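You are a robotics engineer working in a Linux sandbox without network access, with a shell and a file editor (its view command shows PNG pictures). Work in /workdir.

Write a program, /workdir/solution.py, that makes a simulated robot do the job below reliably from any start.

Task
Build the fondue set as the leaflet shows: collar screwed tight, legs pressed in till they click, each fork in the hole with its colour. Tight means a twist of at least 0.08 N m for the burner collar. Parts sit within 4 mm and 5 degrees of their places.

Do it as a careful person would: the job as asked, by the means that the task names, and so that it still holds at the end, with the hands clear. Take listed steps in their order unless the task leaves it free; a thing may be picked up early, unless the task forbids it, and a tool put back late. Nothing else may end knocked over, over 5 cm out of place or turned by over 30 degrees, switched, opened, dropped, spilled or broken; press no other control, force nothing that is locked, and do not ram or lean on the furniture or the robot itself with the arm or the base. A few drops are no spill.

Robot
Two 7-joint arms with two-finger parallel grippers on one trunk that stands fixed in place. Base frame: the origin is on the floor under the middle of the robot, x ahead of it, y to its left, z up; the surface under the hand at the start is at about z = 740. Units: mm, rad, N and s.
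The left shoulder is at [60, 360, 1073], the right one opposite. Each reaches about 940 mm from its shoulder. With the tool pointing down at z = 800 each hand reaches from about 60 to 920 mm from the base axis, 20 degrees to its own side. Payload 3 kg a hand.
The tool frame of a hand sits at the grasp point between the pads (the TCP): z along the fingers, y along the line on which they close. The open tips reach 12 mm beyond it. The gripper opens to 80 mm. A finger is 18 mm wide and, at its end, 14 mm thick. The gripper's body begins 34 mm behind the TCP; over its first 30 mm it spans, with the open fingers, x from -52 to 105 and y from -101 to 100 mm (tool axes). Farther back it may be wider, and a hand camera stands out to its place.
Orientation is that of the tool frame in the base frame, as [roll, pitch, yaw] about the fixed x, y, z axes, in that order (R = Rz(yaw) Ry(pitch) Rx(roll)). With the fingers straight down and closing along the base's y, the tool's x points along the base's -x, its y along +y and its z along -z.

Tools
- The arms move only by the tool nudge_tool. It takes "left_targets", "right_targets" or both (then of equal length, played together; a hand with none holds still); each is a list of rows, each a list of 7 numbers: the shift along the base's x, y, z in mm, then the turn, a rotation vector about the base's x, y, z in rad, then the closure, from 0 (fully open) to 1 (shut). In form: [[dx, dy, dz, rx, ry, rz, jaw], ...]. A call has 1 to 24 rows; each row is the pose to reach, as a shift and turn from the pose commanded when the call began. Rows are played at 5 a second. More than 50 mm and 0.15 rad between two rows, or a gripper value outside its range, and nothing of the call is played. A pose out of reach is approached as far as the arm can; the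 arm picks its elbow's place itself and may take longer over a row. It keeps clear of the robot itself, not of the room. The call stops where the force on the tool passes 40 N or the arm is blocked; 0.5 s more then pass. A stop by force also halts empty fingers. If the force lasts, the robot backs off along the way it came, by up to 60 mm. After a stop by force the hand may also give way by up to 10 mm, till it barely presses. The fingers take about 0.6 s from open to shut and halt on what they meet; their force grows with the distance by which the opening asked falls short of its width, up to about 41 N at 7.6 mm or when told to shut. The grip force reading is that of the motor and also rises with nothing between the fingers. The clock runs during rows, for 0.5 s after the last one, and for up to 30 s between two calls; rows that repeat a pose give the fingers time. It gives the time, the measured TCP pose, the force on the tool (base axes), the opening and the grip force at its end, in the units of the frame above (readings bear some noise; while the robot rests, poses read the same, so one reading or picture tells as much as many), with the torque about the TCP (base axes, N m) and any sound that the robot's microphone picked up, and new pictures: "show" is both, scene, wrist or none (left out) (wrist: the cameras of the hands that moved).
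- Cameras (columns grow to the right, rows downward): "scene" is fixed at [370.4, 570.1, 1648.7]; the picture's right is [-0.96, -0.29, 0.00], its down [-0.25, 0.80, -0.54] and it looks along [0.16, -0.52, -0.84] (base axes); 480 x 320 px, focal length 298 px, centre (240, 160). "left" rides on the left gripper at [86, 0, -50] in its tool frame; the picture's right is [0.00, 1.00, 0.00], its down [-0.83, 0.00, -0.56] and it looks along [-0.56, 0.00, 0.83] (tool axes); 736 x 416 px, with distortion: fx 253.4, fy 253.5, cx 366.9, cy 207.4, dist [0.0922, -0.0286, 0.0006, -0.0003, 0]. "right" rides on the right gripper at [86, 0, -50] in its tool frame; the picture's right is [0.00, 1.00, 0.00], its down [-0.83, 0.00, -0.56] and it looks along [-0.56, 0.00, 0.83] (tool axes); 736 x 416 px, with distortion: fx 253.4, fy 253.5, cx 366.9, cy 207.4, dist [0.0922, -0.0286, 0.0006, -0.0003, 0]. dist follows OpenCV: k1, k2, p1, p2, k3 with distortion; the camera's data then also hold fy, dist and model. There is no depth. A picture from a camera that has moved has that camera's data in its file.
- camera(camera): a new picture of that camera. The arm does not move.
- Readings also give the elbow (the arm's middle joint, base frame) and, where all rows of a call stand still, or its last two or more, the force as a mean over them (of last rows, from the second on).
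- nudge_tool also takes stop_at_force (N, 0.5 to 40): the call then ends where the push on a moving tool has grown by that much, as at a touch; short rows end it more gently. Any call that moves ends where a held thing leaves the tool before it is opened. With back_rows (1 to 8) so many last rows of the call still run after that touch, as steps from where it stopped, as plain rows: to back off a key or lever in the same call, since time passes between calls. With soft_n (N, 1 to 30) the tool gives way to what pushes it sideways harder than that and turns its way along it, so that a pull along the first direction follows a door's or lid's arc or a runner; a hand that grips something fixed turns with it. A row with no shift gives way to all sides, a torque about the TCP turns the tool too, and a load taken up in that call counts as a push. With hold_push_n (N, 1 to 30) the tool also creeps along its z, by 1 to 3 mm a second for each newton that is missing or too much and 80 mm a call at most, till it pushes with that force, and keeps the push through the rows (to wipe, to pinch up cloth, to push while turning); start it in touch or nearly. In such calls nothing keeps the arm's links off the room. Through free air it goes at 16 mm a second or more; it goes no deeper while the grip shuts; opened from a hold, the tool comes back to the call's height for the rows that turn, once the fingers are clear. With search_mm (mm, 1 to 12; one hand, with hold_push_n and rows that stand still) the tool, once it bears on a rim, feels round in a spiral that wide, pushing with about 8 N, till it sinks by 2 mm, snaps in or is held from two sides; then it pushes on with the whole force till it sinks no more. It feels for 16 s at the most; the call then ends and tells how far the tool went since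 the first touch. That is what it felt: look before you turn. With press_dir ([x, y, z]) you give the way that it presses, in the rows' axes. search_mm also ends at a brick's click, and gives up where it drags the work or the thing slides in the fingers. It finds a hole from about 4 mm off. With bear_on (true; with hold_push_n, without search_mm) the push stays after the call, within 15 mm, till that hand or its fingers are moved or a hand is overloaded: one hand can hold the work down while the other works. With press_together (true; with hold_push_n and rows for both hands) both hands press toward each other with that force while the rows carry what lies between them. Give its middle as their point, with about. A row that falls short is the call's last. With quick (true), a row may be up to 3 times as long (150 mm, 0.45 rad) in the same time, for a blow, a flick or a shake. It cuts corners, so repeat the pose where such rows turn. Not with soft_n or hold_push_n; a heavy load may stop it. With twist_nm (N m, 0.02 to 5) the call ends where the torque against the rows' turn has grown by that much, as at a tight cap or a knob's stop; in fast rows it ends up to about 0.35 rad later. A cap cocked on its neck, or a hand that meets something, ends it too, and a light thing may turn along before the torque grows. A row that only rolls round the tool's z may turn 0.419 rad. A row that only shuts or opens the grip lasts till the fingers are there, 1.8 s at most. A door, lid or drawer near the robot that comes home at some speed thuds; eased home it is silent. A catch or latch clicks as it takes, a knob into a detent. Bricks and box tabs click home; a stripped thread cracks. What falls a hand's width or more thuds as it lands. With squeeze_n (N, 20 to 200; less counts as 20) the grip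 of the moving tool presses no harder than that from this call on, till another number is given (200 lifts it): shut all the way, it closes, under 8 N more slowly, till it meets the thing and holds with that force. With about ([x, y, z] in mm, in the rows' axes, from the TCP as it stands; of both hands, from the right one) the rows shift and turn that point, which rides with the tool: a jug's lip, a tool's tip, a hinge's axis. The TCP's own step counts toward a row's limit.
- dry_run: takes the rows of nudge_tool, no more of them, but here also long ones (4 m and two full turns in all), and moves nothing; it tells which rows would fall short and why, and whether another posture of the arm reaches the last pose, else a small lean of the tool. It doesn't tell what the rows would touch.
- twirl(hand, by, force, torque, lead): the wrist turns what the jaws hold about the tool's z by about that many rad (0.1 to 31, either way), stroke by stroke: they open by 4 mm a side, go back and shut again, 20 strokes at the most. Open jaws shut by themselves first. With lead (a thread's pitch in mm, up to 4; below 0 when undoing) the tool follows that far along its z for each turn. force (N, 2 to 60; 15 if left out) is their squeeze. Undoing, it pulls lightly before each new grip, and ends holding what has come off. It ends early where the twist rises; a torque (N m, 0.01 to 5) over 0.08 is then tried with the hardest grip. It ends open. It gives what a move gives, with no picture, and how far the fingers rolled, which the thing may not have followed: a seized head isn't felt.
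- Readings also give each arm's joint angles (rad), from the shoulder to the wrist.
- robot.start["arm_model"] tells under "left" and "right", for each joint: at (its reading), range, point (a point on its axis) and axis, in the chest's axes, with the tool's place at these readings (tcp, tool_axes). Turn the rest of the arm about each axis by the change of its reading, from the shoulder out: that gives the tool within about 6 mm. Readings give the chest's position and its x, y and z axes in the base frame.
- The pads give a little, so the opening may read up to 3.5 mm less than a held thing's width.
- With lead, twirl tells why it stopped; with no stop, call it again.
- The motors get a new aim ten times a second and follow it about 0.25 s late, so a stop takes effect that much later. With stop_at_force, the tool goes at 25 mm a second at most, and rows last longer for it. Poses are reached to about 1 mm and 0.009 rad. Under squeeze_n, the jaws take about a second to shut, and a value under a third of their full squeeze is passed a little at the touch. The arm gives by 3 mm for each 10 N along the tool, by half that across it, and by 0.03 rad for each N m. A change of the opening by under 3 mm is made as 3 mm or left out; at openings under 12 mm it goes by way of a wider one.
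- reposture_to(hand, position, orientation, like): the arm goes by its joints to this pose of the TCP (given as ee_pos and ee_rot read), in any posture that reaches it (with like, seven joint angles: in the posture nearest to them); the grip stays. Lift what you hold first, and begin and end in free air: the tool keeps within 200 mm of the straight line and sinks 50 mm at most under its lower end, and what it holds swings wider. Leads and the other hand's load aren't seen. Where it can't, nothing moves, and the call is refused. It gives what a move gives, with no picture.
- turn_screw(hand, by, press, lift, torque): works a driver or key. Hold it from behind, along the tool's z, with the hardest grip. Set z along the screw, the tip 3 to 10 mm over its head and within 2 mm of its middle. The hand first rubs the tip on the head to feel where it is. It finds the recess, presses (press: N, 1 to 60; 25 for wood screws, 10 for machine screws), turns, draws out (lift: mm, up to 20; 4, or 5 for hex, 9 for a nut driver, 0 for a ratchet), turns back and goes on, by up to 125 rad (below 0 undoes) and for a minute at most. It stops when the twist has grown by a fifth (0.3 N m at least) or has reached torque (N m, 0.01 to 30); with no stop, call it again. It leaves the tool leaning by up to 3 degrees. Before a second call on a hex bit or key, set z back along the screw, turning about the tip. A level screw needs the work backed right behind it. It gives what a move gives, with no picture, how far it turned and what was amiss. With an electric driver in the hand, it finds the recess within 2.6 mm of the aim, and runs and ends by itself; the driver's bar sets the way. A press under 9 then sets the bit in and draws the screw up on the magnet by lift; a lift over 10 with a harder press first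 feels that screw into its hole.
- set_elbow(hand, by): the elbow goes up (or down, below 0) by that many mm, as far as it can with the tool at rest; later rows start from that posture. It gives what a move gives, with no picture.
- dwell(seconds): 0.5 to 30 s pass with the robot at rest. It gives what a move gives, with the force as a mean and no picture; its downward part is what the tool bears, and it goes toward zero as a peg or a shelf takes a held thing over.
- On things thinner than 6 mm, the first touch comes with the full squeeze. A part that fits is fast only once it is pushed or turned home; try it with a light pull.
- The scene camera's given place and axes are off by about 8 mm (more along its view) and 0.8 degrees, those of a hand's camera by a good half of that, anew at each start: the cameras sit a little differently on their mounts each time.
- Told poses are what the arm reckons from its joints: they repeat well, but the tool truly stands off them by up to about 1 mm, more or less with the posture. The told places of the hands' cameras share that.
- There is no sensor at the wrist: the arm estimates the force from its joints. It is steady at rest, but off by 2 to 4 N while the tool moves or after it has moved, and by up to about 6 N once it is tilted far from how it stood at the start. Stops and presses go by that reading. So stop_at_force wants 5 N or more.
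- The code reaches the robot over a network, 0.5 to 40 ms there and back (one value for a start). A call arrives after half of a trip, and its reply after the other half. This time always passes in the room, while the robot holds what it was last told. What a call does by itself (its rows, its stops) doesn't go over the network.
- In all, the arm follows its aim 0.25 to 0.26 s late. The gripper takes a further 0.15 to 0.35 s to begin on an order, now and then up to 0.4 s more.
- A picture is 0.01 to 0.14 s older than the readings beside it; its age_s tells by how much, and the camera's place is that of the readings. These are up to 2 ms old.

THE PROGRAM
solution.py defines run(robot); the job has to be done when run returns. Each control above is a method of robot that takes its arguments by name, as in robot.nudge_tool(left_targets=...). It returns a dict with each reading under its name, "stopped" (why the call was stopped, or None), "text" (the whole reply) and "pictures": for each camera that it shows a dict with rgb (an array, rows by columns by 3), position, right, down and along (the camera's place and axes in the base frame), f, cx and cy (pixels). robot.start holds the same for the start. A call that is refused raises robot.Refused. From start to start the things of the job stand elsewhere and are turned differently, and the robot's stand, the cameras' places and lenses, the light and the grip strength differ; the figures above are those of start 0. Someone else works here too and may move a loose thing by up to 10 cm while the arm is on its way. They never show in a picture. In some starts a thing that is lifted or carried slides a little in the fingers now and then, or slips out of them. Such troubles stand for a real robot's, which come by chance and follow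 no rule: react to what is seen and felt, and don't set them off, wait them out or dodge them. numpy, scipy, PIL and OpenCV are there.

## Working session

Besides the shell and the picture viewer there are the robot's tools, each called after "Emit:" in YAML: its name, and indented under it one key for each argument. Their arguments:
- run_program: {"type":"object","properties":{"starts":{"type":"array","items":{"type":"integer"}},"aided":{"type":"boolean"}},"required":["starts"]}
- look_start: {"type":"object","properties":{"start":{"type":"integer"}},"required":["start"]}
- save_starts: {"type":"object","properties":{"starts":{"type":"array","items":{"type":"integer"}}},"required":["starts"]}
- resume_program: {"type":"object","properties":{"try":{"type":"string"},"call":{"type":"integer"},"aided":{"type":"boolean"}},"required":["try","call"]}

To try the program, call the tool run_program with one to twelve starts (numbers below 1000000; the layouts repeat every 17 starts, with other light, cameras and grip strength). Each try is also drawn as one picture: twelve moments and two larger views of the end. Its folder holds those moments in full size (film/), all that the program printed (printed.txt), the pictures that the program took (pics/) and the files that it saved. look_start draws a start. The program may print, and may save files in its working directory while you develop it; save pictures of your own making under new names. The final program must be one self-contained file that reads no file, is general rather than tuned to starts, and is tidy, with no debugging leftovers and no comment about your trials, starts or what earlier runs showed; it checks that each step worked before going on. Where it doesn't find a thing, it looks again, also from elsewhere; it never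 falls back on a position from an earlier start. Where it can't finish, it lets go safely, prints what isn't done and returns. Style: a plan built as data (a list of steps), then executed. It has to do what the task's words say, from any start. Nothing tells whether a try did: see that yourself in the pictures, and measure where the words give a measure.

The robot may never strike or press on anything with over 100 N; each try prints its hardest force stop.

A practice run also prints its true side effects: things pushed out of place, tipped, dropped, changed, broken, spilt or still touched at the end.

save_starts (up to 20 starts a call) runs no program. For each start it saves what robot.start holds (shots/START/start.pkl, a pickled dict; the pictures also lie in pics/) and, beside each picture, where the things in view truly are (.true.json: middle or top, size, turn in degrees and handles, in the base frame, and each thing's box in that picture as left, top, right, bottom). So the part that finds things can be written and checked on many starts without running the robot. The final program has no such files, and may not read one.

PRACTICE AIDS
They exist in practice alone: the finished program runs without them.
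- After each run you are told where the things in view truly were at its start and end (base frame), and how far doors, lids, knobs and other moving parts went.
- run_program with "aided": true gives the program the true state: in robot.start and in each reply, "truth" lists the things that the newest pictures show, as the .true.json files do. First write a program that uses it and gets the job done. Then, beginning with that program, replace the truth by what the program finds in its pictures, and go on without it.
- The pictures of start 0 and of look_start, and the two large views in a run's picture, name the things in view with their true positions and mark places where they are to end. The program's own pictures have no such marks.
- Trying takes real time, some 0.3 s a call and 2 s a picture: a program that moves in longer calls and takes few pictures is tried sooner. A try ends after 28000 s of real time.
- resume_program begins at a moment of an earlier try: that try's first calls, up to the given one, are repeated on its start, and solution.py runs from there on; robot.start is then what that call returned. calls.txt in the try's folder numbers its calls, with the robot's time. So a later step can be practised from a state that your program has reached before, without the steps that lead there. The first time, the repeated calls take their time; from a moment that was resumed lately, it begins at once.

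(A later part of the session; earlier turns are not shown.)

```bash
cd /workdir && cat dev/ends.py dev/creep.py dev/build.sh dev/hook.py
```

```text
import pickle, glob, sys, numpy as np
for r in sorted(sum((glob.glob(f'/workdir/runs/{a}*') for a in sys.argv[1:]), [])):
    L = pickle.load(open(r+'/log.pkl','rb')); T=L['truth']; out=[r.split('/')[-1]]
    if 'cheese pot' in T and 'fondue board' in T:
        p=T['cheese pot'][-1][1]; b=T['fondue board'][-1][1]; a=np.radians(p['yaw']-90)
        out+=['pot', (np.array(p['centre'][:2])-b['centre'][:2]-39.8*np.array([np.cos(a),np.sin(a)])).round(1), p['yaw']-b['yaw']-160]
        out+=['forks', [v[-1][1]['tilt'] for k,v in T.items() if 'dipping' in k]]
    txt=open(r+'/log.txt').read()
    out+=['clicks', sum('snap' in l or 'click' in l for l in txt.split('\n') if '|' in l), 'twist', txt.count('twist at the wrist rose'), txt.strip().split('\n')[-1]]
    print(*out)
    for l in txt.split('\n'):
        if any(k in l for k in ('!!','found again','rescue','Error','DROP','RESULT F')) and 'is built' not in l: print('     ', l[:170])
import pickle, glob, sys, numpy as np
for r in sorted(sum((glob.glob(f'/workdir/runs/{a}*') for a in sys.argv[1:]), [])):
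    L = pickle.load(open(r+'/log.pkl','rb')); T=L['truth']; print(r.split('/')[-1])
    calls={}
    for c in ("purple","white","blue","green","yellow","red"):
        seq=[(n,t) for n,t in T[c+' dipping fork'] if abs(t['centre'][2]-873)<1.5 and t['tilt']<10]
        out=[];last=None
        for n,t in seq:
            k=(t['tilt'],t['yaw'],*t['centre'][:2])
            if k!=last: out.append(f"{n}:{t['tilt']}/{t['yaw']:.0f}({t['centre'][0]:.0f},{t['centre'][1]:.0f})")
            last=k
        print('  ',c[:3],*out)
#!/bin/bash
# usage: build.sh [extra dev files...]
cd /workdir; cat src/*.py "$@" > solution.py; python3 -m py_compile solution.py && wc -l solution.py


# ---- dev hooks
import pickle, time, re, os, traceback
np.set_printoptions(precision=2, suppress=True, linewidth=220)
KINDS = {k.name: k for k in list(globals().values()) + list(FORKS.values()) if isinstance(k, Kind)}
LOG = dict(n=0, fits=[], states={}, t=0, truth={}); _T0 = time.time()
_logf = open('log.txt', 'w'); _print = print
def say(*a): _print(f'[{LOG["n"]}]', *a, file=_logf, flush=True)
def print(*a): say('!!', *a)
class Proxy:
    def __init__(s, r): s.r = r; s.start = r.start; s.Refused = r.Refused
    def __getattr__(s, name):
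        def call(**k):
            LOG['n'] += 1
            try: rep = getattr(s.r, name)(**k)
            except s.r.Refused as e: say('REFUSED', name, e); raise
            LOG['t'] = rep.get('t', LOG['t'])
            for t in rep.get('truth') or []: LOG['truth'].setdefault(t['name'], []).append((LOG['n'], t))
            if name != 'camera':
                h = k.get('hand') or ('left' if 'left_targets' in k else 'right')
                extra = [l for l in rep['text'].split('\n') if not re.match(r'(t:|left_|right_|chest|stops so far|\w+ joints allow)', l) and l.strip()]
                opts = {a: b for a, b in k.items() if not a.endswith('targets') and a not in ('hand', 'position', 'orientation', 'like')}
                if extra or rep['stopped'] or set(opts) - {'stop_at_force', 'squeeze_n'} or name not in ('nudge_tool', 'reposture_to'):
                    say(' ', name if name != 'nudge_tool' else '', h[0], opts, np.array(rep[h + '_ee_pos']), 'F', np.array(rep[h + '_ft_force']), 'op', rep[h + '_opening'], '|', re.sub(r'; the commanded pose now.*?got|\(\w+ hand\): the force on the tool changed by as much as was asked', '', ' / '.join(extra))[:400])
            if name != 'camera':
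                LOG.setdefault('reads', {})[LOG['n']] = {a: b for a, b in rep.items() if a.startswith(('left_', 'right_'))}
            return rep
        return call
def _state(sc): return dict(level=sc.level, floor=sc.floor, low=sc.low, high=sc.high, things=[(t.kind.name, t.pose, t.seat) for t in sc.things], lost=[t.lost for t in sc.things],
    arms=[(a.mount, a.jaw, sc.things.index(a.held) if a.held in sc.things else None, a.grip, a.span) for a in sc.arms])
def _restore(sc, st):
    sc.level, sc.floor, sc.low, sc.high = st['level'], st['floor'], st['low'], st['high']
    sc.things = [Thing(KINDS[k], p, s) for k, p, s in st['things']]; sc.board = sc.things[0]
    for t, l in zip(sc.things, st.get('lost', ())): t.lost = l
    sc.set_seat(sc.board, np.eye(4))
    for a, (m, j, h, g, l) in zip(sc.arms, st['arms']): a.mount, a.jaw, a.held, a.grip, a.span = m, j, None if h is None else sc.things[h], g, l
_look = Scene.look
def _l(sc, arm):
    v = _look(sc, arm); v.info = dict(n=LOG['n'], hand=arm.name, tool=v.tool, mount=v.mount, arms=[dict(a.readings, pictures=None, text=None, truth=None) for a in sc.arms[:1]][0]); return v
Scene.look = _l
_fit = Scene.fit
def _f(sc, views, g, *things):
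    m = _fit(sc, views, g, *things).merit
    say(f'    fit {g.kind.name} x{len(views)} {-1 if m is None else m:.2f} d', g.change[:3], np.degrees(g.change[3:]).round(1))
    LOG['fits'].append(dict(n=LOG['n'], kind=g.kind.name, edges=g.kind.edges if g.kind is not KINDS.get(g.kind.name) else None, pose=g.pose, best=g.best, slack=g.slack, frame=g.frame, m=m, views=[v.info for v in views], state=_state(sc), things=[sc.things.index(t) for t in things if t in sc.things]))
    return g
Scene.fit = _f
def _wrap(name, before=None, after=None):
    f = globals()[name]
    def g(*a, **k):
        if before: before(*a, **k)
        r = f(*a, **k)
        if after: after(r, *a, **k)
        return r
    globals()[name] = g
def _dump(): pickle.dump(LOG, open('log.pkl', 'wb'))
FITTINGS = [f for st in PLAN if st.action is build_in for f in st.fittings]
def _step(sc, th, f):
    i = next(i for i, g in enumerate(FITTINGS) if g.kind is f.kind and np.allclose(g.seat, f.seat))
    if i not in LOG['states']: LOG['states'][i] = (LOG['n'], _state(sc)); say(f'=== {i} {f.kind.name} t={LOG["t"]:.0f} real={time.time() - _T0:.0f}'); _dump()
_put = put_in; _wrap('put_in', _step)
_wrap('plan_rescue', lambda sc, th: say('  rescue', th.kind.name))
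def _regain(sc, keep_hold): LOG['states'][f'r{LOG["n"]}'] = (LOG['n'], _state(sc)); _dump()
_wrap('regain', _regain)
def _tr(th, p=None):
    p = th.centre if p is None else p; c = [(n, t) for k, v in LOG['truth'].items() if all(w in k for w in th.kind.name.split()) for n, t in v[-12:] if n > LOG['n'] - 3]
    return min(((round(float(length(p - t['centre'])), 1), t['centre'], t['tilt']) for n, t in c), default=None)
_wrap('find_again', None, lambda r, sc, th: say('  found again', th.kind.name, th.centre.round(1), 'lean %.0f' % np.degrees(lean(th.pose)), 'board', apply(inverse(sc.board.pose), [th.centre])[0].round(), _tr(th)))
def _sf(r, sc, th, views, point, reach):
    LOG.setdefault('searches', []).append(dict(n=LOG['n'], state=_state(sc), thing=sc.things.index(th), places=list(th.places), views=[v.info for v in views], point=point, reach=reach, result=r)); _dump()
    m = None if r[1] is None else apply(r[1], [th.kind.middle])[0]
    say('    fallen', th.kind.name, len(views), reach, '%.2f' % r[0], *(() if m is None else (m.round(), int(np.degrees(lean(r[1]))), _tr(th, m))))
_wrap('search_fallen', None, _sf)
_wrap('set_down', lambda sc, arm, g: say('  set down at', apply(g, [arm.held.kind.middle])[0].round()))
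_wrap('take_hold', lambda sc, th, h: say('  pick', h.arm.name, th.centre.round(), 'cost %.1f' % h.cost, 'grip', spot(h.grip.pose).round(), 'z', h.grip.pose[:3, 2], 'q', h.posture),
      lambda r, sc, th, h: say('  picked: op', h.arm.opening, 'F', h.arm.reading('ft_force'), 'M', h.arm.reading('moment')))
_wrap('insert', lambda sc, arm, st: say('  insert'), lambda r, sc, arm, st: say('  inserted at', spot(inverse(sc.board.pose @ r) @ arm.held.pose), 'F', arm.reading('ft_force')))
_G = {}
_wrap('gauge_grip', lambda sc, arm, v: _G.update(g=arm.grip), lambda r, sc, arm, v: (lambda d: (length(spot(d)) > 2.5 or length(turn_between(np.eye(4), d)) > 0.04) and say('  GRIP changed', spot(d), np.degrees(turn_between(np.eye(4), d)), 'op', arm.opening))(inverse(arm.grip) @ _G['g']))
_wrap('search', None, lambda r, v, k, *a: LOG['states'] or say('    search', k.name, len(v), [round(float(m), 2) for m, _ in r]))
_wrap('find', None, lambda r, sc, views, kind, count: say('  found', kind.name, len(views), [apply(p, [kind.middle])[0].round(1).tolist() for p in r]))
_wrap('calibrate', None, lambda r, *a: say('  calibrated %.2f' % r[0], spot(r[1]), np.degrees(heading(r[1])), [spot(m) for m in r[2].values()]))
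def _load(robot, run, i):
    import glob
    L = pickle.load(open(sorted(glob.glob(f'/workdir/runs/{run}*'))[0] + '/log.pkl', 'rb')); n, st = L['states'][i]
    robot.start = LOG['start'] = L.get('start') or pickle.load(open('/workdir/shots/0/start.pkl', 'rb'))
    LOG['n'] = n; sc = Scene(robot); _restore(sc, st); sc.arms[0].readings.update(robot.dwell(seconds=0.5)); return sc
def tr(robot, arm, *names):
    r = robot.camera(camera=arm.name)
    return [(t['name'][-6:], t['centre'], t['yaw'], t['tilt']) for t in r.get('truth', []) if any(n in t['name'] for n in names)]
_run = run
def run(robot):
    LOG['start'] = {k: v for k, v in robot.start.items() if k != 'pictures'}; LOG['start']['pictures'] = {h: {k: v for k, v in p.items() if k != 'rgb'} for h, p in robot.start.get('pictures', {}).items()}
    try: (globals().get('dev_run') or _run)(Proxy(robot))
    except BaseException: e = '\n'.join(l for l in traceback.format_exc().split('\n') if not re.match(r'\s*[~^]+$', l))[-600:]; say(e); _print(e[-300:])
    finally: say(f'END t={LOG["t"]:.0f} real={time.time() - _T0:.0f}'); _dump()
```

```bash
cd /workdir && python3 dev/creep.py 035_start92 035_start93 035_start94 035_start95 035_start98 035_start99 035_start90
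```

```text
035_start90
   pur 585:1/111(720,151) 592:1/111(718,155) 593:2/111(716,156) 662:3/111(716,157) 705:3/111(716,156) 707:3/111(715,156) 709:3/111(715,157) 712:3/111(715,158) 753:4/111(715,158)
   whi 656:1/111(694,153) 658:1/111(694,152) 662:1/111(692,155) 663:2/111(691,157) 664:2/111(690,157) 709:3/111(690,157) 711:3/111(690,158) 753:3/111(690,159) 795:4/111(690,159) 839:4/111(689,159)
   blu 705:1/107(668,153) 711:1/108(666,157) 712:2/108(665,158) 713:3/108(664,159) 755:4/108(664,160) 841:4/108(663,160)
   gre 750:0/105(642,155) 752:1/106(641,155) 754:1/107(640,157) 755:2/107(639,159) 756:2/107(638,159) 838:3/107(638,159) 844:3/107(638,160)
   yel 795:1/105(617,156) 796:1/105(616,156) 797:1/105(617,156) 798:1/106(617,156) 800:1/107(614,159) 801:3/107(612,160) 802:3/107(612,161)
   red 838:0/107(591,157) 839:1/107(590,157) 843:1/107(588,160) 844:2/107(586,161) 845:3/107(586,161)
035_start92
   pur 622:0/112(735,150) 623:0/112(736,150) 624:0/112(735,150) 627:1/112(733,153) 628:2/112(732,154) 629:3/111(730,155) 698:4/111(729,155) 702:4/111(729,156) 757:5/111(729,156) 845:5/111(728,156) 846:5/111(728,157) 889:6/111(728,157) 892:6/110(728,157)
   whi 696:0/111(709,152) 698:0/111(708,152) 699:1/111(708,152) 702:1/111(706,154) 703:2/111(705,155) 704:3/111(704,155) 757:3/111(704,157) 803:4/111(704,157) 843:3/111(704,157) 844:4/111(704,157)
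   blu 750:0/108(683,153) 751:0/109(683,153) 752:1/109(682,153) 756:1/109(681,155) 757:3/109(679,157) 850:3/109(678,157)
   gre 797:0/109(657,154) 800:0/109(656,154) 802:1/110(655,156) 803:2/110(654,157) 844:2/110(653,157) 845:3/110(653,158)
   yel 844:3/111(635,154) 849:2/110(632,157) 850:2/110(631,158) 851:2/110(630,158) 894:2/110(630,159)
   red 888:0/107(605,154) 889:0/107(605,155) 890:0/107(604,154) 893:1/109(602,157) 894:2/109(601,158) 895:3/109(601,158)
035_start93
   pur 940:0/113(726,-7) 941:0/113(725,-7) 942:0/113(725,-8) 944:0/113(725,-7) 946:1/113(723,-4) 947:2/114(722,-3) 948:4/113(721,-2) 984:4/113(720,-2) 1032:4/113(720,-1) 1169:5/113(720,-1) 1170:5/112(720,-1) 1172:5/112(720,0) 1226:5/112(719,0) 1289:6/112(719,0)
   whi 1025:0/114(700,-7) 1026:0/114(699,-7) 1027:0/114(699,-6) 1031:1/115(697,-4) 1032:2/115(696,-3) 1033:3/114(695,-3) 1110:3/114(695,-2) 1170:4/114(695,-1)
   blu 1105:0/113(673,-6) 1111:1/113(671,-4) 1112:3/113(670,-3) 1113:3/113(669,-2) 1170:4/113(669,-1) 1229:4/112(669,-1) 1284:4/112(668,-1)
   gre 1167:1/109(647,-6) 1171:1/110(645,-4) 1172:2/110(644,-3) 1173:2/110(644,-2) 1226:3/110(644,-2) 1284:3/110(643,-2)
   yel 1225:0/107(622,-6) 1226:0/107(622,-5) 1230:2/108(619,-3) 1231:3/108(618,-2) 1232:3/109(618,-2) 1287:3/109(617,-2)
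   red 1283:0/112(596,-5) 1284:0/112(595,-5) 1285:0/112(596,-5) 1287:1/112(593,-3) 1288:3/112(591,-2)
035_start94
   pur 533:0/113(609,155) 535:0/113(608,155) 538:1/113(606,158) 539:3/113(606,159) 540:4/114(603,160) 560:4/113(603,160) 601:4/114(603,160) 612:4/113(603,160) 616:5/113(603,160) 617:5/113(603,161) 686:5/113(602,161) 740:6/112(601,162)
   whi 612:0/113(583,156) 613:0/113(582,155) 614:1/113(582,156) 617:1/113(580,158) 618:3/112(579,159) 619:3/112(579,160) 686:3/112(578,160) 740:4/112(577,160) 803:4/112(577,161) 804:4/112(577,160) 856:4/112(577,161)
   blu 681:0/113(557,156) 682:0/113(556,156) 686:1/113(555,158) 687:2/113(553,159) 688:3/113(553,160) 738:3/113(552,160) 740:4/113(551,160)
   gre 736:0/108(531,155) 737:1/109(530,155) 738:0/109(530,155) 741:1/110(528,158) 742:2/110(527,159) 743:3/110(526,159) 797:3/110(526,160)
   yel 796:0/111(504,155) 802:1/112(501,158) 803:3/112(500,159) 804:3/112(499,159) 856:3/112(499,160)
   red 852:1/109(478,155) 857:2/110(475,158) 858:3/110(474,159)
035_start95
   pur 639:0/116(619,192) 641:0/116(619,193) 642:0/117(618,192) 644:1/116(616,194) 645:2/116(614,196) 646:3/116(612,195) 707:3/116(612,196) 710:4/116(612,196) 711:4/116(610,196) 712:5/116(610,196) 828:5/116(610,197) 830:5/115(610,197) 875:6/115(609,197)
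   whi 706:0/116(592,191) 708:1/116(591,190) 712:1/116(589,193) 713:2/116(587,194) 714:3/116(586,196) 875:4/116(586,196)
   blu 776:0/116(565,190) 777:0/116(565,191) 778:0/116(564,190) 781:1/116(562,192) 782:2/116(561,194) 828:3/116(561,194) 878:3/115(561,194) 879:3/115(560,194) 880:3/115(560,195)
   gre 827:1/107(539,189) 828:0/107(538,189) 829:0/108(538,189) 831:1/109(538,189) 833:1/111(537,191) 834:2/111(535,192) 835:3/111(535,192) 880:3/111(534,193) 929:4/111(534,193) 930:3/111(534,193)
   yel 876:0/114(514,187) 877:0/114(513,188) 878:0/115(513,188) 881:1/114(510,190) 882:2/114(509,191) 883:2/115(509,191) 904:3/115(509,191) 929:3/115(509,192) 930:3/115(509,191)
   red 923:0/115(487,186) 928:1/114(484,189) 929:3/114(482,190) 930:3/115(482,190)
035_start98
   pur 621:0/116(729,62) 622:1/116(729,63) 623:1/116(728,63) 628:1/116(726,65) 629:2/116(725,66) 630:2/116(724,67) 695:2/116(724,66) 696:2/116(724,67) 697:3/116(724,67) 766:3/116(723,67) 768:3/116(723,68) 827:4/116(723,68) 845:4/115(722,68) 869:5/115(722,68) 899:5/115(721,69) 905:5/115(721,68) 906:5/115(721,69) 924:7/115(720,70) 1052:7/115(720,69) 1213:7/115(720,70)
   whi 696:0/116(701,62) 701:1/116(699,64) 702:2/116(698,65) 703:3/116(697,65) 768:3/116(697,66) 838:3/115(697,66) 844:4/115(697,66) 845:4/115(696,66) 863:4/115(696,67) 870:5/115(696,66) 876:5/115(696,67) 899:5/115(695,67) 924:7/115(694,69) 938:7/115(694,68) 1033:7/115(694,69) 1034:7/115(694,68) 1038:7/115(694,69) 1039:7/115(694,68) 1213:7/115(694,69)
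   blu 761:1/116(676,60) 762:1/116(675,61) 766:1/116(673,63) 767:3/116(672,64) 768:5/115(668,65) 811:6/115(668,65) 822:5/115(668,65) 823:6/115(668,65) 843:6/115(668,66) 844:6/115(668,65) 845:6/115(668,66) 860:7/115(668,67) 895:7/116(668,67) 899:7/115(668,67) 971:7/116(668,67) 976:7/115(668,67) 999:7/116(668,67) 1004:7/115(668,67) 1010:7/116(669,67) 1011:7/115(668,67) 1034:7/116(668,67) 1035:7/115(668,67) 1041:7/115(668,66) 1042:7/115(668,67) 1058:7/115(668,66) 1059:7/115(668,67) 1067:7/115(668,66) 1159:7/115(668,67) 1165:6/115(670,67) 1169:7/115(669,67) 1170:7/115(668,67)
   gre 1165:1/115(648,58) 1166:1/115(649,58) 1167:0/115(649,58) 1168:0/115(648,58) 1170:1/115(647,60) 1171:2/115(645,61) 1172:3/115(645,61) 1213:4/115(645,64)
   yel 1210:0/70(625,57) 1211:1/70(625,57) 1214:1/70(622,60) 1215:2/70(620,61) 1259:2/70(620,62) 1260:3/70(620,62)
   red 1255:0/109(598,56) 1256:1/110(598,56) 1259:1/111(595,59) 1260:3/111(593,60)
035_start99
   pur 560:0/106(703,80) 562:0/107(703,80) 563:0/107(702,80) 565:1/107(701,83) 566:2/107(699,85) 567:5/107(696,85) 624:5/108(696,85) 626:5/108(695,85) 628:5/108(695,86) 753:5/109(695,86) 804:6/109(695,86) 807:6/109(695,87)
   whi 623:0/110(676,82) 624:0/110(675,82) 626:0/110(676,82) 628:1/110(674,84) 629:2/110(673,85) 630:3/110(671,86) 696:4/110(671,86) 697:4/110(671,87) 807:4/110(671,88)
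   blu 691:0/111(650,82) 692:0/111(650,83) 694:0/111(649,83) 697:1/111(647,85) 698:2/111(646,87) 749:3/111(646,87) 754:3/111(646,88) 810:3/110(646,88) 858:4/110(646,89)
   gre 748:0/106(624,83) 749:1/106(624,83) 753:1/107(622,86) 754:2/108(621,88) 807:3/108(621,89) 854:3/108(620,89)
   yel 803:0/107(599,85) 805:0/107(598,85) 808:1/107(596,88) 809:2/107(595,89) 810:3/107(594,90)
   red 852:0/106(572,86) 853:0/106(571,87) 856:2/106(569,89) 857:3/106(568,91) 858:4/107(567,92)
```

```bash
cd /workdir && cat src/70_job.py
```

```text
# ------------------------------------------------------------------------------------------ assembly

@dataclass(eq=False)
class Fitting:
    """Where a part belongs and how it gets there."""
    kind: Kind
    seat: np.ndarray                # the part's place in the board's frame
    entry: float                    # how far above that it is clear of what takes it
    base: tuple = (BOARD,)          # the parts on which it is lined up
    stops: tuple = (-4, 3)          # between which heights above its seat it comes to rest if it has gone in
    fasten: callable = None
    leans: bool = False             # its hole leaves it so much play that it does not stay upright
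    limits: tuple = (3, 0.06)       # how far it may be off, sideways and in angle

    def goal(self, scene):
        return scene.board.pose @ self.seat

    def occupant(self, scene):
        return next((thing for thing in scene.built(self.kind) if length(spot(thing.seat) - spot(self.seat)) < 1), None)

    def miss(self, scene, pose):
        """How far a pose is from the seat: sideways, in height and in angle."""
        off, folds = inverse(self.goal(scene)) @ pose, self.kind.folds
        yaw = np.angle(np.exp(1j * folds * heading(off))) / folds if folds and not self.fasten else 0
        return length(spot(off)[:2]), spot(off)[2], np.hypot(lean(off), yaw)

    def accepts(self, scene, pose):
        sideways, height, angle = self.miss(scene, pose)
        return sideways < self.limits[0] and abs(height) < 3 + 2 * self.leans and angle < self.limits[1]


def gauge_base(scene, fitting, views):
    """A guess about the board's pose, as told by the parts on which the fitting builds."""
    board, parts = scene.board, scene.built(*fitting.base)
    edges = [np.c_[apply(part.seat, part.kind.edges[:, :3]), rotate(part.seat, part.kind.edges[:, 3:6]),
                   rotate(part.seat, part.kind.edges[:, 6:9]), part.kind.edges[:, 9:]] for part in parts]
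    base = Kind("base", np.concatenate([apply(part.seat, part.kind.skin) for part in parts]), edges,
                [(colour, apply(part.seat, points)) for part in parts for colour, points in part.kind.swatches])
    track(scene, board, views[:1], 2)
    guess = scene.fit(views, Guess(base, board.pose, (1.5, 1.5, 0.7, 0.003, 0.003, 0.01)), *parts)
    if guess.refuted(LIKELY):
        guess.change[:] = 0
        if len(views) > 2 and track(scene, board, views, least=LIKELY).refuted(LIKELY - 0.1 * board.doubts):
            board.lost, board.doubts = True, board.doubts + 1
            raise Trouble("the board is not where it was")
    return guess


def line_up(scene, arm, fitting, seat, helpings):
    """Brings the held thing just over its seat by eye; returns the seat's pose.

    The other hand lends so many views, and more where the thing or its base is hard to make out.
    """
    thing, helper, goal, views = arm.held, scene.partner(arm), scene.board.pose @ seat, []
    for _ in range(5):
        views = [scene.look(arm)] + [scene.look(helper) for _ in views[1:2]]
        with suppress(Refusal):
            while len(views) <= helpings:
                views.append(look_at(scene, helper, spot(raised(goal, fitting.entry + 12)), views[-1:]))
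        for view in views[1:]:
            view.slack = 3 * view.slack
        held, base = gauge_grip(scene, arm, views), gauge_base(scene, fitting, views)
        if held.refuted(LIKELY + 0.08 * (len(views) == 2)) or base.refuted(LIKELY):
            if helpings < 2:
                helpings += 1
                continue
        elif len(views) > 1:
            adjust(views, [held, base], (1.8, 1.3, 1.0))
            arm.finds_held_at(held.best)
        goal = base.best @ seat
        off = inverse(raised(goal, fitting.entry + 7)) @ thing.pose
        if length(spot(off) * (1, 1, 0.5)) < 2.5 and lean(off) < 0.03:
            break
        arm.move(raised(goal @ arm.grip, fitting.entry + 7), 10)
    return goal


TAPS = np.r_[[np.zeros(3)], hoop(1.0, 0, 5), hoop(1.9, 0, 8)][:, :2]       # where the way in is felt for


def insert(scene, arm, fitting):
    """Lines the held thing up over its seat and lowers it by feel; returns the seat, turned as the thing is."""
    thing, (lowest, highest) = arm.held, fitting.stops
    seat = inverse(scene.board.pose) @ bring_over(scene, arm, fitting.goal(scene), fitting.entry + 45)
    for attempt in range(3):
        goal = line_up(scene, arm, fitting, seat, min(thing.kind.awkward + attempt, 2))
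        for x, y in TAPS if attempt else TAPS[:6]:
            arm.move(shift(x, y, fitting.entry + 4) @ goal @ arm.grip, 5)
            arm.feel(shift(x, y, -12) @ goal @ arm.grip, 7, 2.5)
            height = spot(thing.pose)[2] - spot(goal)[2]
            if lowest < height < highest:
                park(scene, scene.partner(arm))
                return seat
            arm.move(raised(arm.pose, max(fitting.entry + 4 - height, 4)), 8)
            if height <= lowest:
                break
    raise Trouble("it does not go in")


def screw_tight(arm):
    """Screws the collar down till the twist stops it twice running."""
    collar, arm.held, stops = arm.held, None, 0
    try:
        for _ in range(5):
            reply = arm.call("twirl", hand=arm.name, by=22, force=20, torque=0.15, lead=3)
            stops = stops + 1 if "twist at the wrist rose" in reply["text"] else 0
            if stops == 2:
                return
        raise Trouble("it does not get tight")
    finally:
        arm.held, arm.jaw = collar, 1 - arm.opening / FULL_OPENING


def press_home(arm):
    """Presses a leg down till it clicks; without a click, a light pull tells whether it is fast."""
    def clicked():
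        return "snap" in arm.sounds or "click" in arm.sounds

    arm.stay(8, hold_push_n=30, press_dir=[0, 0, -1])
    if not clicked():
        arm.feel(raised(arm.pose, -26), 38, 2)
    arm.ease_off()
    if not clicked():
        start = arm.pose
        fast = arm.feel(raised(start, 7), 6, 1)
        arm.feel(start, 6, 2)
        if not fast:
            raise Trouble("it does not click")


def lean_over(scene, arm):
    """Stands a fork's foot in a corner of its hole and leans it toward the same corner, where it can tilt the least."""
    aside = rotate(scene.board.pose, unit(Y - X))
    cornered = shift(*5.5 * aside) @ arm.pose
    arm.move(raised(cornered, 2), 3)
    arm.feel(raised(cornered, -5), 6, 2)
    arm.move(swung(arm.pose, 0.02 * np.cross(Z, aside), spot(arm.held.pose)), 3)


def spun_pose(scene, thing, views):
    """The thing's pose, turned about its axis to where its handle shows."""
    poses = thing.pose @ turn(Z, np.linspace(-0.6, 0.6, 61))
    scene.expose(views, thing)
    return poses[np.argmax(likeness(views, thing.kind, poses, close=True) * fairness(views, thing, poses))]


def confirm(scene, fitting, thing, views):
    """Checks by eye that a thing sits in its place; where the views leave doubt, it adds some from other sides."""
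    for extra in range(4):
        if len(views) > fitting.leans:
            track(scene, scene.board, views, 2)
            if fitting.leans:
                guess = Guess(thing.kind, thing.pose, (1, 1, 1.5, 0.06, 0.06, 0.01), frame=raised(thing.pose, fitting.entry / 2))
            else:
                pose = spun_pose(scene, thing, views) if thing.kind is POT else thing.pose
                guess = Guess(thing.kind, pose, (2, 2, 2, 0.03, 0.03, 0.16 if fitting.fasten else 0.05))
            present = (scene.fit(views, guess, thing).merit or 0) > PRESENT - 0.03 * extra
            if present and fitting.accepts(scene, guess.best):
                return scene.set_seat(thing, thing.seat @ turn(Z, guess.change[5]))
        if extra < 3:
            views = views[-2:] + [look_at(scene, nearest_arm(scene, thing.centre), thing.centre, views[-1:] * extra, (200, 260, 330))]
    scene.set_seat(thing, None)
    thing.pose, thing.lost = guess.best, not present
    raise Trouble("it does not sit right")


def fetch(scene, thing, goal):
    """Takes a thing up with a grip that suits its goal, by way of the table if need be; returns the arm."""
    for arm in scene.arms:
        if arm.held is thing:
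            return arm
    for _ in range(6):
        try:
            (hold, stop), fallen = plan_carry(scene, thing, goal), False
        except Trouble:
            (hold, stop), fallen = plan_rescue(scene, thing), True
        pick(scene, thing, hold)
        if stop is None:
            return hold.arm
        set_down(scene, hold.arm, stop)
        if fallen:
            find_again(scene, thing)
    raise Trouble("no grip suits its place")


def grip_in_place(scene, thing):
    """Grips a thing where it stands; returns the arm."""
    hold = best_of(map(cheapest, stances(scene, thing, thing.pose)))
    if not hold:
        raise Trouble("no hand can take it")
    take_hold(scene, thing, hold)
    return hold.arm


def put_in(scene, thing, fitting):
    """Builds one thing in and checks it. What stands in its place already is at most gripped anew, to be fastened."""
    sideways, height, angle = fitting.miss(scene, thing.pose)
    if thing.seat is not None or not fitting.fasten and fitting.accepts(scene, thing.pose):
        scene.set_seat(thing, fitting.seat)
        return confirm(scene, fitting, thing, [])
    if fitting.fasten and sideways < 3 and height < fitting.stops[1] and angle < 0.08:
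        arm, seat = grip_in_place(scene, thing), fitting.seat
    else:
        arm = fetch(scene, thing, fitting.goal(scene))
        seat = insert(scene, arm, fitting)
    try:
        if fitting.fasten:
            if min(length(spot(grip.pose) - spot(arm.grip)) for grip in GRIPS[thing.kind] if not grip.cost) > 8:
                raise Trouble("it needs a better grip")
            fitting.fasten(arm)
        if fitting.leans:
            lean_over(scene, arm)
        scene.set_seat(thing, seat)
    finally:
        if arm.held:
            let_go(arm)
    confirm(scene, fitting, thing, [scene.look(arm)])


def nearest(things, kind, goal):
    return min((thing for thing in things if thing.kind is kind and thing.seat is None), key=lambda thing: length(thing.centre - spot(goal)))


def build_in(scene, fittings):
    """Builds in the parts of one step; one that fails is tried again after the others."""
    for last_turn in (len(fittings) == 1, True):
        for fitting in fittings:
            if not fitting.occupant(scene):
                with suppress(*[Trouble] * (not last_turn)):
                    persist(scene, put_in, nearest(scene.things, fitting.kind, fitting.goal(scene)), fitting)


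def move_closer(scene, thing, goal, built):
    """Moves a thing to where it can still be fetched once the built things stand."""
    hold, stop = plan_carry(scene, thing, goal, built)
    if stop is not None:
        pick(scene, thing, hold)
        set_down(scene, hold.arm, stop)


def bring_near(scene, fittings):
    """Moves those parts of the coming steps to the front that the stand and the pot would bar the way to."""
    later = list(scene.things)
    for fitting in fittings:
        goal = fitting.goal(scene)
        thing = nearest(later, fitting.kind, goal)
        later.remove(thing)
        if fitting.kind in (BOWL, RAIL):
            with suppress(Trouble):
                persist(scene, move_closer, thing, goal, later, attempts=4)
        later.append(Thing(fitting.kind, goal, fitting.seat))


def look_over(sights, scene, fittings):
    """Checks once more, looking at some points over the board, parts that only lie in their places; puts right what has come out."""
    views = []
    for point in apply(scene.board.pose, sights):
        for _ in range(2):
            with suppress(Trouble):
                views.append(look_at(scene, nearest_arm(scene, point), point, views[-1:], (260, 330, 400)))
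    for fitting in fittings:
        with suppress(Trouble):
            confirm(scene, fitting, fitting.occupant(scene), views)
    build_in(scene, fittings)


# ---------------------------------------------------------------------------------------------- plan

@dataclass
class Step:
    title: str
    action: callable
    fittings: list = ()


LID = [Fitting(SNUFFER, shift(z=28.5), 7, (COLLAR,))]
LEGS = [Fitting(LEG, shift(x, y, -10), 10, stops=(-4, 5.5), fasten=press_home) for x, y in SOCKETS]
POT_RING = [Fitting(RING, shift(z=85), 12, (LEG,))]
CHEESE_POT = [Fitting(POT, shift(z=94.7) @ turn(Z, np.radians(-20)), 10, (RING,), (-9, 6))]
BOWLS = [Fitting(BOWL, shift(x, -135, -RECESS_DEPTH), 12) for x in (0, 66, -66)]
FORK_RAIL = [Fitting(RAIL, shift(y=145), 16)]
FORK_SET = [Fitting(FORKS[colour], shift(x, 145, 0), 45, (RAIL,), (-5, 5), leans=True, limits=(5, 0.15))
            for colour, x in reversed(RAIL_HOLES.items())]

PLAN = [
    Step("find the parts", lambda scene, _: survey(scene)),
    Step("set the burner bowl into the board", build_in, [Fitting(BURNER, shift(z=-RECESS_DEPTH), 12)]),
    Step("put the fuel cup into the burner bowl", build_in, [Fitting(CUP, shift(z=-8), 22, (BURNER,))]),
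    Step("screw the collar tight", build_in, [Fitting(COLLAR, shift(z=9.5), 16, (BURNER, CUP), (3, 9), screw_tight)]),
    Step("put the snuffer on", build_in, LID),
    Step("bring far parts within reach", bring_near, LEGS + POT_RING + CHEESE_POT + BOWLS + FORK_RAIL),
    Step("press the legs in", build_in, LEGS),
    Step("see that the snuffer still sits", partial(look_over, [(0, 0, 40)]), LID),
    Step("lay the ring on the legs", build_in, POT_RING),
    Step("set the pot on the middle of the ring", build_in, [replace(CHEESE_POT[0], limits=(2.5, 0.05))]),
    Step("set the pickle bowls into the board", build_in, BOWLS),
    Step("set the fork rail on its pins", build_in, FORK_RAIL),
    Step("stand each fork in the hole of its colour", build_in, FORK_SET),
    Step("look the set over", partial(look_over, [(0, 145, 90), (0, -100, 40)]), CHEESE_POT + BOWLS + FORK_RAIL + FORK_SET),
]


def withdraw(scene):
    """Leaves the hands empty and clear of the work."""
    for arm in scene.arms:
        with suppress(Trouble):
            if arm.held:
                put_aside(scene, arm)
            abandon(scene, arm)
            lift_clear(scene, arm)
    for arm in scene.arms:
        with suppress(Trouble):
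            park(scene, arm)


def run(robot):
    scene = Scene(robot)
    for index, step in enumerate(PLAN):
        try:
            step.action(scene, step.fittings)
        except Exception as trouble:        # whatever it was, the hands still have to let go and get clear
            print(f"Stopped, because {trouble}. Not done:", "; ".join(step.title for step in PLAN[index:]))
            break
    else:
        print("The fondue set is built.")
    withdraw(scene)
```

```bash
cd /workdir && python3 dev/ends.py 031 032 033 034 | grep -v '^   '; python3 dev/creep.py 033_start50 033_start51 033_start52 033_start53 033_start54 033_start62 033_start63 | grep -v 'gre\|yel\|red\|blu'; cat dev/fk2.py; ls dev
```

```text
031_start44 pot [0.1 1.3] 0.0 forks [3, 3, 3, 4, 4, 5] clicks 4 twist 2 [898] END t=1778 real=2623
031_start45 pot [-3.1  2.5] -11.0 forks [90, 90, 90, 90, 90, 90] clicks 4 twist 2 [688] END t=1327 real=1778
031_start46 pot [ 2.2 -2.7] -8.0 forks [90, 90, 90, 90, 90, 90] clicks 4 twist 2 [742] END t=1395 real=1750
031_start47 pot [-0.9  0.3] -1.0 forks [3, 3, 3, 4, 4, 4] clicks 4 twist 2 [897] END t=1754 real=2615
031_start48 pot [ 2.9 -1.9] -21.0 forks [90, 90, 90, 90, 90, 90] clicks 4 twist 2 [742] END t=1433 real=1854
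031_start49 pot [-4.   2.3] -15.0 forks [90, 90, 90, 90, 90, 90] clicks 4 twist 2 [687] END t=1309 real=1734
032_start45 pot [ 0.6 -0.4] 0.0 forks [90, 90, 90, 90, 90, 90] clicks 4 twist 0 [457] END t=846 real=1215
032_start46 pot [ 0.1 -0.1] -1.0 forks [90, 90, 90, 90, 90, 90] clicks 4 twist 0 [514] END t=966 real=1335
032_start48 pot [ 0.4 -0.4] -1.0 forks [90, 90, 90, 90, 90, 90] clicks 4 twist 0 [526] END t=977 real=1408
032_start49 pot [0.4 1. ] 0.0 forks [90, 90, 90, 90, 90, 90] clicks 4 twist 0 [435] END t=782 real=1160
033_start50 pot [0.8 1.3] -1.0 forks [3, 3, 3, 4, 4, 4] clicks 4 twist 2 [1128] END t=2198 real=3558
033_start51 pot [-0.6  1. ] 0.0 forks [3, 3, 4, 5, 5, 5] clicks 4 twist 2 [890] END t=1785 real=2737
033_start52 pot [0.6 0.6] 0.0 forks [3, 3, 3, 3, 4, 4] clicks 4 twist 2 [882] END t=1779 real=2759
033_start53 pot [0.6 0.6] 0.0 forks [3, 3, 3, 4, 5, 5] clicks 4 twist 2 [843] END t=1685 real=2619
033_start54 pot [ 1.4 -1. ] 1.0 forks [3, 3, 3, 3, 5, 3] clicks 4 twist 2 [958] END t=1975 real=3040
033_start62 pot [ 0.6 -0.4] 0.0 forks [3, 3, 3, 4, 4, 5] clicks 4 twist 2 [1048] END t=2137 real=3166
033_start63 pot [0.1 0.9] 0.0 forks [3, 3, 3, 4, 4, 6] clicks 4 twist 2 [875] END t=1731 real=2613
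033_start65 pot [-0.9 -0.1] 1.0 forks [3, 3, 4, 4, 4, 4] clicks 4 twist 2 [942] END t=1875 real=2865
033_start66 pot [-0.6 -1. ] 0.0 forks [3, 3, 3, 5, 5, 5] clicks 4 twist 2 [878] END t=1785 real=2817
034_start68 pot [  59.2 -358. ] 19.0 forks [3, 3, 3, 6, 4, 7] clicks 0 twist 0 [531] END t=1708 real=1965
034_start69 pot [ 131.4 -409.8] -106.0 forks [3, 2, 3, 5, 7, 7] clicks 0 twist 0 [603] END t=1865 real=2380
034_start70 pot [ 184.  -361.2] -83.0 forks [3, 3, 4, 4, 6, 7] clicks 0 twist 0 [551] END t=1676 real=2056
034_start71 pot [  90.3 -437.2] 16.0 forks [3, 6, 5, 7, 3, 4] clicks 0 twist 0 [548] END t=1678 real=1927
034_start72 pot [ 112.4 -413.8] -224.0 forks [1, 2, 5, 3, 5, 2] clicks 0 twist 0 [469] END t=1509 real=1743
034_start73 pot [ 251.4 -386.6] -178.0 forks [2, 2, 3, 3, 3, 7] clicks 0 twist 0 [516] END t=1623 real=1907
033_start50
   pur 830:0/128(706,43) 835:1/128(704,46) 836:2/128(702,47) 837:3/128(702,48) 954:3/128(701,48) 960:4/128(701,48) 1005:4/128(701,49) 1091:4/128(700,49)
   whi 892:0/128(680,44) 893:0/128(679,44) 898:1/128(677,46) 899:2/128(676,47) 900:3/128(676,48) 956:3/128(675,48) 1003:4/128(675,48) 1006:4/128(675,49) 1094:4/128(674,49)
033_start51
   pur 563:0/129(730,115) 564:0/129(730,116) 565:0/129(729,115) 569:1/129(727,118) 570:2/129(725,119) 571:2/129(725,120) 634:3/129(725,120) 694:3/129(724,120) 699:3/129(724,121) 745:4/129(724,121) 750:4/129(723,121) 752:4/129(723,122) 753:4/129(723,121) 806:4/129(723,122) 853:5/129(723,122)
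   whi 628:0/129(703,115) 629:0/129(702,116) 634:1/129(700,118) 635:2/129(699,119) 636:3/129(698,119) 698:3/129(698,120) 745:4/129(698,120) 749:4/129(697,120) 751:4/129(697,121) 811:5/129(697,121) 812:4/129(697,121) 832:5/129(697,121) 853:5/129(697,122)
033_start52
   pur 559:0/68(626,155) 562:1/67(626,155) 565:1/67(623,158) 566:3/67(622,159) 567:3/67(621,159) 631:3/67(621,160) 633:4/67(620,160) 744:4/67(619,160)
   whi 628:0/127(599,154) 629:0/127(599,155) 634:1/126(597,157) 635:3/126(595,159) 744:3/126(594,159) 750:3/126(594,160) 797:4/126(594,160)
033_start53
   pur 529:0/143(726,153) 535:1/143(724,155) 536:3/143(722,157) 537:2/143(722,157) 598:3/143(722,157) 603:3/143(722,158) 665:4/143(722,158) 669:4/143(721,158) 719:4/143(721,159) 805:5/143(721,159)
   whi 598:0/127(700,153) 600:0/127(700,152) 604:1/128(698,156) 605:2/127(696,157) 606:3/127(696,157) 662:3/127(695,157) 667:4/127(695,158) 761:4/127(695,159) 805:5/127(695,159)
033_start54
   pur 599:0/112(729,-56) 600:1/113(729,-56) 601:1/112(729,-56) 602:1/112(729,-57) 604:0/113(726,-53) 605:1/113(725,-52) 606:2/113(725,-52) 671:2/113(724,-52) 676:2/113(724,-51) 814:3/113(724,-50) 919:3/113(723,-50)
   whi 671:1/113(701,-55) 674:1/113(701,-56) 676:1/113(700,-53) 677:2/112(698,-51) 678:4/112(696,-51) 753:4/113(696,-51) 808:4/113(696,-50) 809:4/113(696,-51) 810:4/113(696,-50) 811:4/113(695,-50) 814:5/112(695,-49)
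033_start62
   pur 716:0/128(726,50) 717:0/128(726,51) 718:0/128(725,51) 719:1/128(726,51) 720:0/128(725,51) 722:1/128(723,53) 723:2/128(722,55) 724:4/128(719,55) 791:4/128(719,56) 899:5/128(719,56) 1011:5/128(718,56) 1014:5/128(718,57)
   whi 786:0/128(698,51) 787:0/128(698,50) 788:0/128(698,51) 791:1/128(696,53) 792:3/128(695,55) 793:3/128(694,55) 898:4/128(694,56) 1013:4/128(694,57)
033_start63
   pur 527:0/126(691,128) 533:1/126(689,130) 534:2/126(688,131) 535:3/126(687,132) 598:4/126(686,133) 600:4/126(685,133) 666:5/126(684,133) 724:5/126(684,134) 832:6/126(684,134)
   whi 594:0/126(665,129) 596:0/127(664,129) 599:1/127(662,131) 600:2/127(661,133) 661:3/127(661,133) 666:3/127(660,133) 720:4/127(660,133) 721:4/127(660,134) 788:4/127(659,134) 837:4/126(659,134)
import pickle, glob, sys, numpy as np, re
from scipy.spatial.transform import Rotation as R
np.set_printoptions(precision=2, suppress=True, linewidth=200)
for r in sorted(sum((glob.glob(f'/workdir/runs/{a}*') for a in sys.argv[1:]), [])):
    L = pickle.load(open(r+'/log.pkl','rb')); print(r.split('/')[-1])
    lines=open(r+'/log.txt').read().split('\n'); cur=None
    for l in lines:
        if '===' in l: cur=l
        if '  pick ' in l: hand=l.split()[2]; pk=l
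        if 'inserted at' in l and 'fork' in cur and 'rail' not in cur:
            n=int(l[1:l.index(']')]); n=max(k for k in L['reads'] if k<=n); rd=L['reads'][n]
            M=R.from_euler('xyz',rd[hand+'_ee_rot']).as_matrix()
            print('  ',cur[cur.index('===')+4:].split('real')[0], hand, np.array(rd[hand+'_ee_pos']), 'z',M[:,2],'y',M[:,1], pk[pk.index('grip'):pk.index(' z ')])
base0.py
build.sh
cal0.pkl
cals.pkl
cam0.py
creep.py
creep2.py
drops.py
e1.py
e2.py
e3.py
e4.py
e5.py
ed.py
ends.py
fake.py
fk2.py
fk3.py
fk4.py
fk5.py
fk6.py
forks.py
from.py
gaps.py
hook.py
lib.py
m1.py
m2.py
m3.py
m4.py
m5.py
meas.py
merits.py
moves.py
pos.pkl
replay.py
resume.sh
show.sh
t1.py
t10.py
t11.py
t12.py
t13.py
t14.py
t15.py
t16.py
t17.py
t18.py
t19.py
t2.py
t20.py
t21.py
t22.py
t23.py
t24.py
t25.py
t26.py
t27.py
t28.py
t29.py
t3.py
t30.py
t31.py
t32.py
t33.py
t34.py
t35.py
t36.py
t37.py
t38.py
t39.py
t4.py
t40.py
t41.py
t42.py
t43.py
t5.py
t50.py
t51.py
t52.py
t53.py
t54.py
t55.py
t6.py
t7.py
t8.py
t9.py
tl.py
v1.py
v2.py
v3.py
x1.py
x2.py
x3.py
x_creep.py
x_fork.py
x_pot.py
```

```bash
cd /workdir && grep -v '    fit' runs/035_start94/log.txt | awk -F'[][]' '$2>=515 && $2<=745' | cut -c1-220
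```

```text
[533]    l {'stop_at_force': 7} [598.4 155.9 966.8] F [ 1.  -1.4 -0.7] op 10.4 | stopped in row 10 
[536]   inserted at [-1.01  1.12  1.11] F [ 0.5 -0.4 -0.9]
[538]    l {'stop_at_force': 6} [594.6 159.6 966.8] F [ 0.8 -2.2 -2.2] op 10.4 | stopped in row 4 
[548] === 15 white fork t=1216 real=2274
[548]   pick left [476. 301. 761.] cost 4.4 grip [ 10.   0. 150.] z [-0.96  0.   -0.28] q [-0.55 -0.11  0.71  2.95 -0.21  0.01  0.48]
[559]   picked: op 10.1 F [1.7 1.1 1.4] M [-0.07  0.18  0.03]
[561]   set down at [695. 245. 747.]
[582]    l {'stop_at_force': 6} [675.4 280.8 757.7] F [1.9 0.5 0.1] op 10.1 | stopped in row 6 
[584]   pick left [695. 245. 747.] cost 1.6 grip [ 10.   0. 200.] z [-0.96  0.   -0.28] q [ 0.01  0.41  0.03  2.16  0.51  0.48 -1.45]
[592]   picked: op 10.4 F [0.4 0.8 0.6] M [-0.18  0.08  0.11]
[594]   insert
[606]   GRIP changed [0.3  0.46 0.69] [0.02 3.78 0.05] op 10.4
[612]    l {'stop_at_force': 7} [571.1 156.7 966.6] F [ 1.7 -0.9 -0.2] op 10.4 | stopped in row 10 
[615]   inserted at [-0.82  0.37 -0.07] F [ 2.1 -2.1 -1.8]
[617]    l {'stop_at_force': 6} [567.  160.2 966.6] F [ 1.4 -1.8 -2.1] op 10.4 | stopped in row 4 
[628] === 16 blue fork t=1368 real=2504
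[628]   pick left [463. 402. 762.] cost 5.7 grip [  7.   0. 150.] z [-1.  0. -0.] q [-0.1  -0.11 -0.    2.85 -0.    0.4   0.01]
[643]   picked: op 10.4 F [ 1.3  0.9 -0.3] M [-0.17  0.18  0.02]
[645]   set down at [660. 315. 747.]
[651]    l {'stop_at_force': 6} [638.6 351.9 754.9] F [-0.1  2.3  0.5] op 10.4 | stopped in row 7 
[653]   pick left [660. 315. 747.] cost 1.6 grip [ 10.   0. 200.] z [-0.96  0.   -0.28] q [-0.1   0.34  0.02  2.26  0.55  0.48 -1.62]
[661]   picked: op 10.4 F [ 0.3 -0.5  0.4] M [0.05 0.05 0.18]
[663]   insert
[681]    l {'stop_at_force': 7} [547.  155.6 966.1] F [ 0.6 -0.6 -1.3] op 10.4 | stopped in row 10 
[684]   inserted at [-0.85 -0.18  0.15] F [ 1.4 -0.3  0.2]
[686]    l {'stop_at_force': 6} [543.  160.1 966.1] F [ 1.8 -1.4  0.5] op 10.7 | stopped in row 4 
[696] === 17 green fork t=1504 real=2691
[696]   pick right [479. 268. 761.] cost 2.1 grip [  4.   0. 204.] z [-0.96  0.   -0.28] q [ 1.22  0.65 -0.11  1.73 -0.29  0.64  1.25]
[717]   picked: op 10.7 F [ 0.  -1.   1.2] M [ 0.14 -0.01 -0.08]
[719]   insert
[736]    r {'stop_at_force': 7} [526.5 155.9 970.4] F [-1.1 -0.8  1.2] op 10.7 | stopped in row 10 
[739]   inserted at [-1.84 -0.17  0.24] F [-1.9 -1.5  0.8]
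[741]    r {'stop_at_force': 6} [522.2 159.6 970.5] F [-0.5 -1.7  0.7] op 10.7 | stopped in row 4 
```

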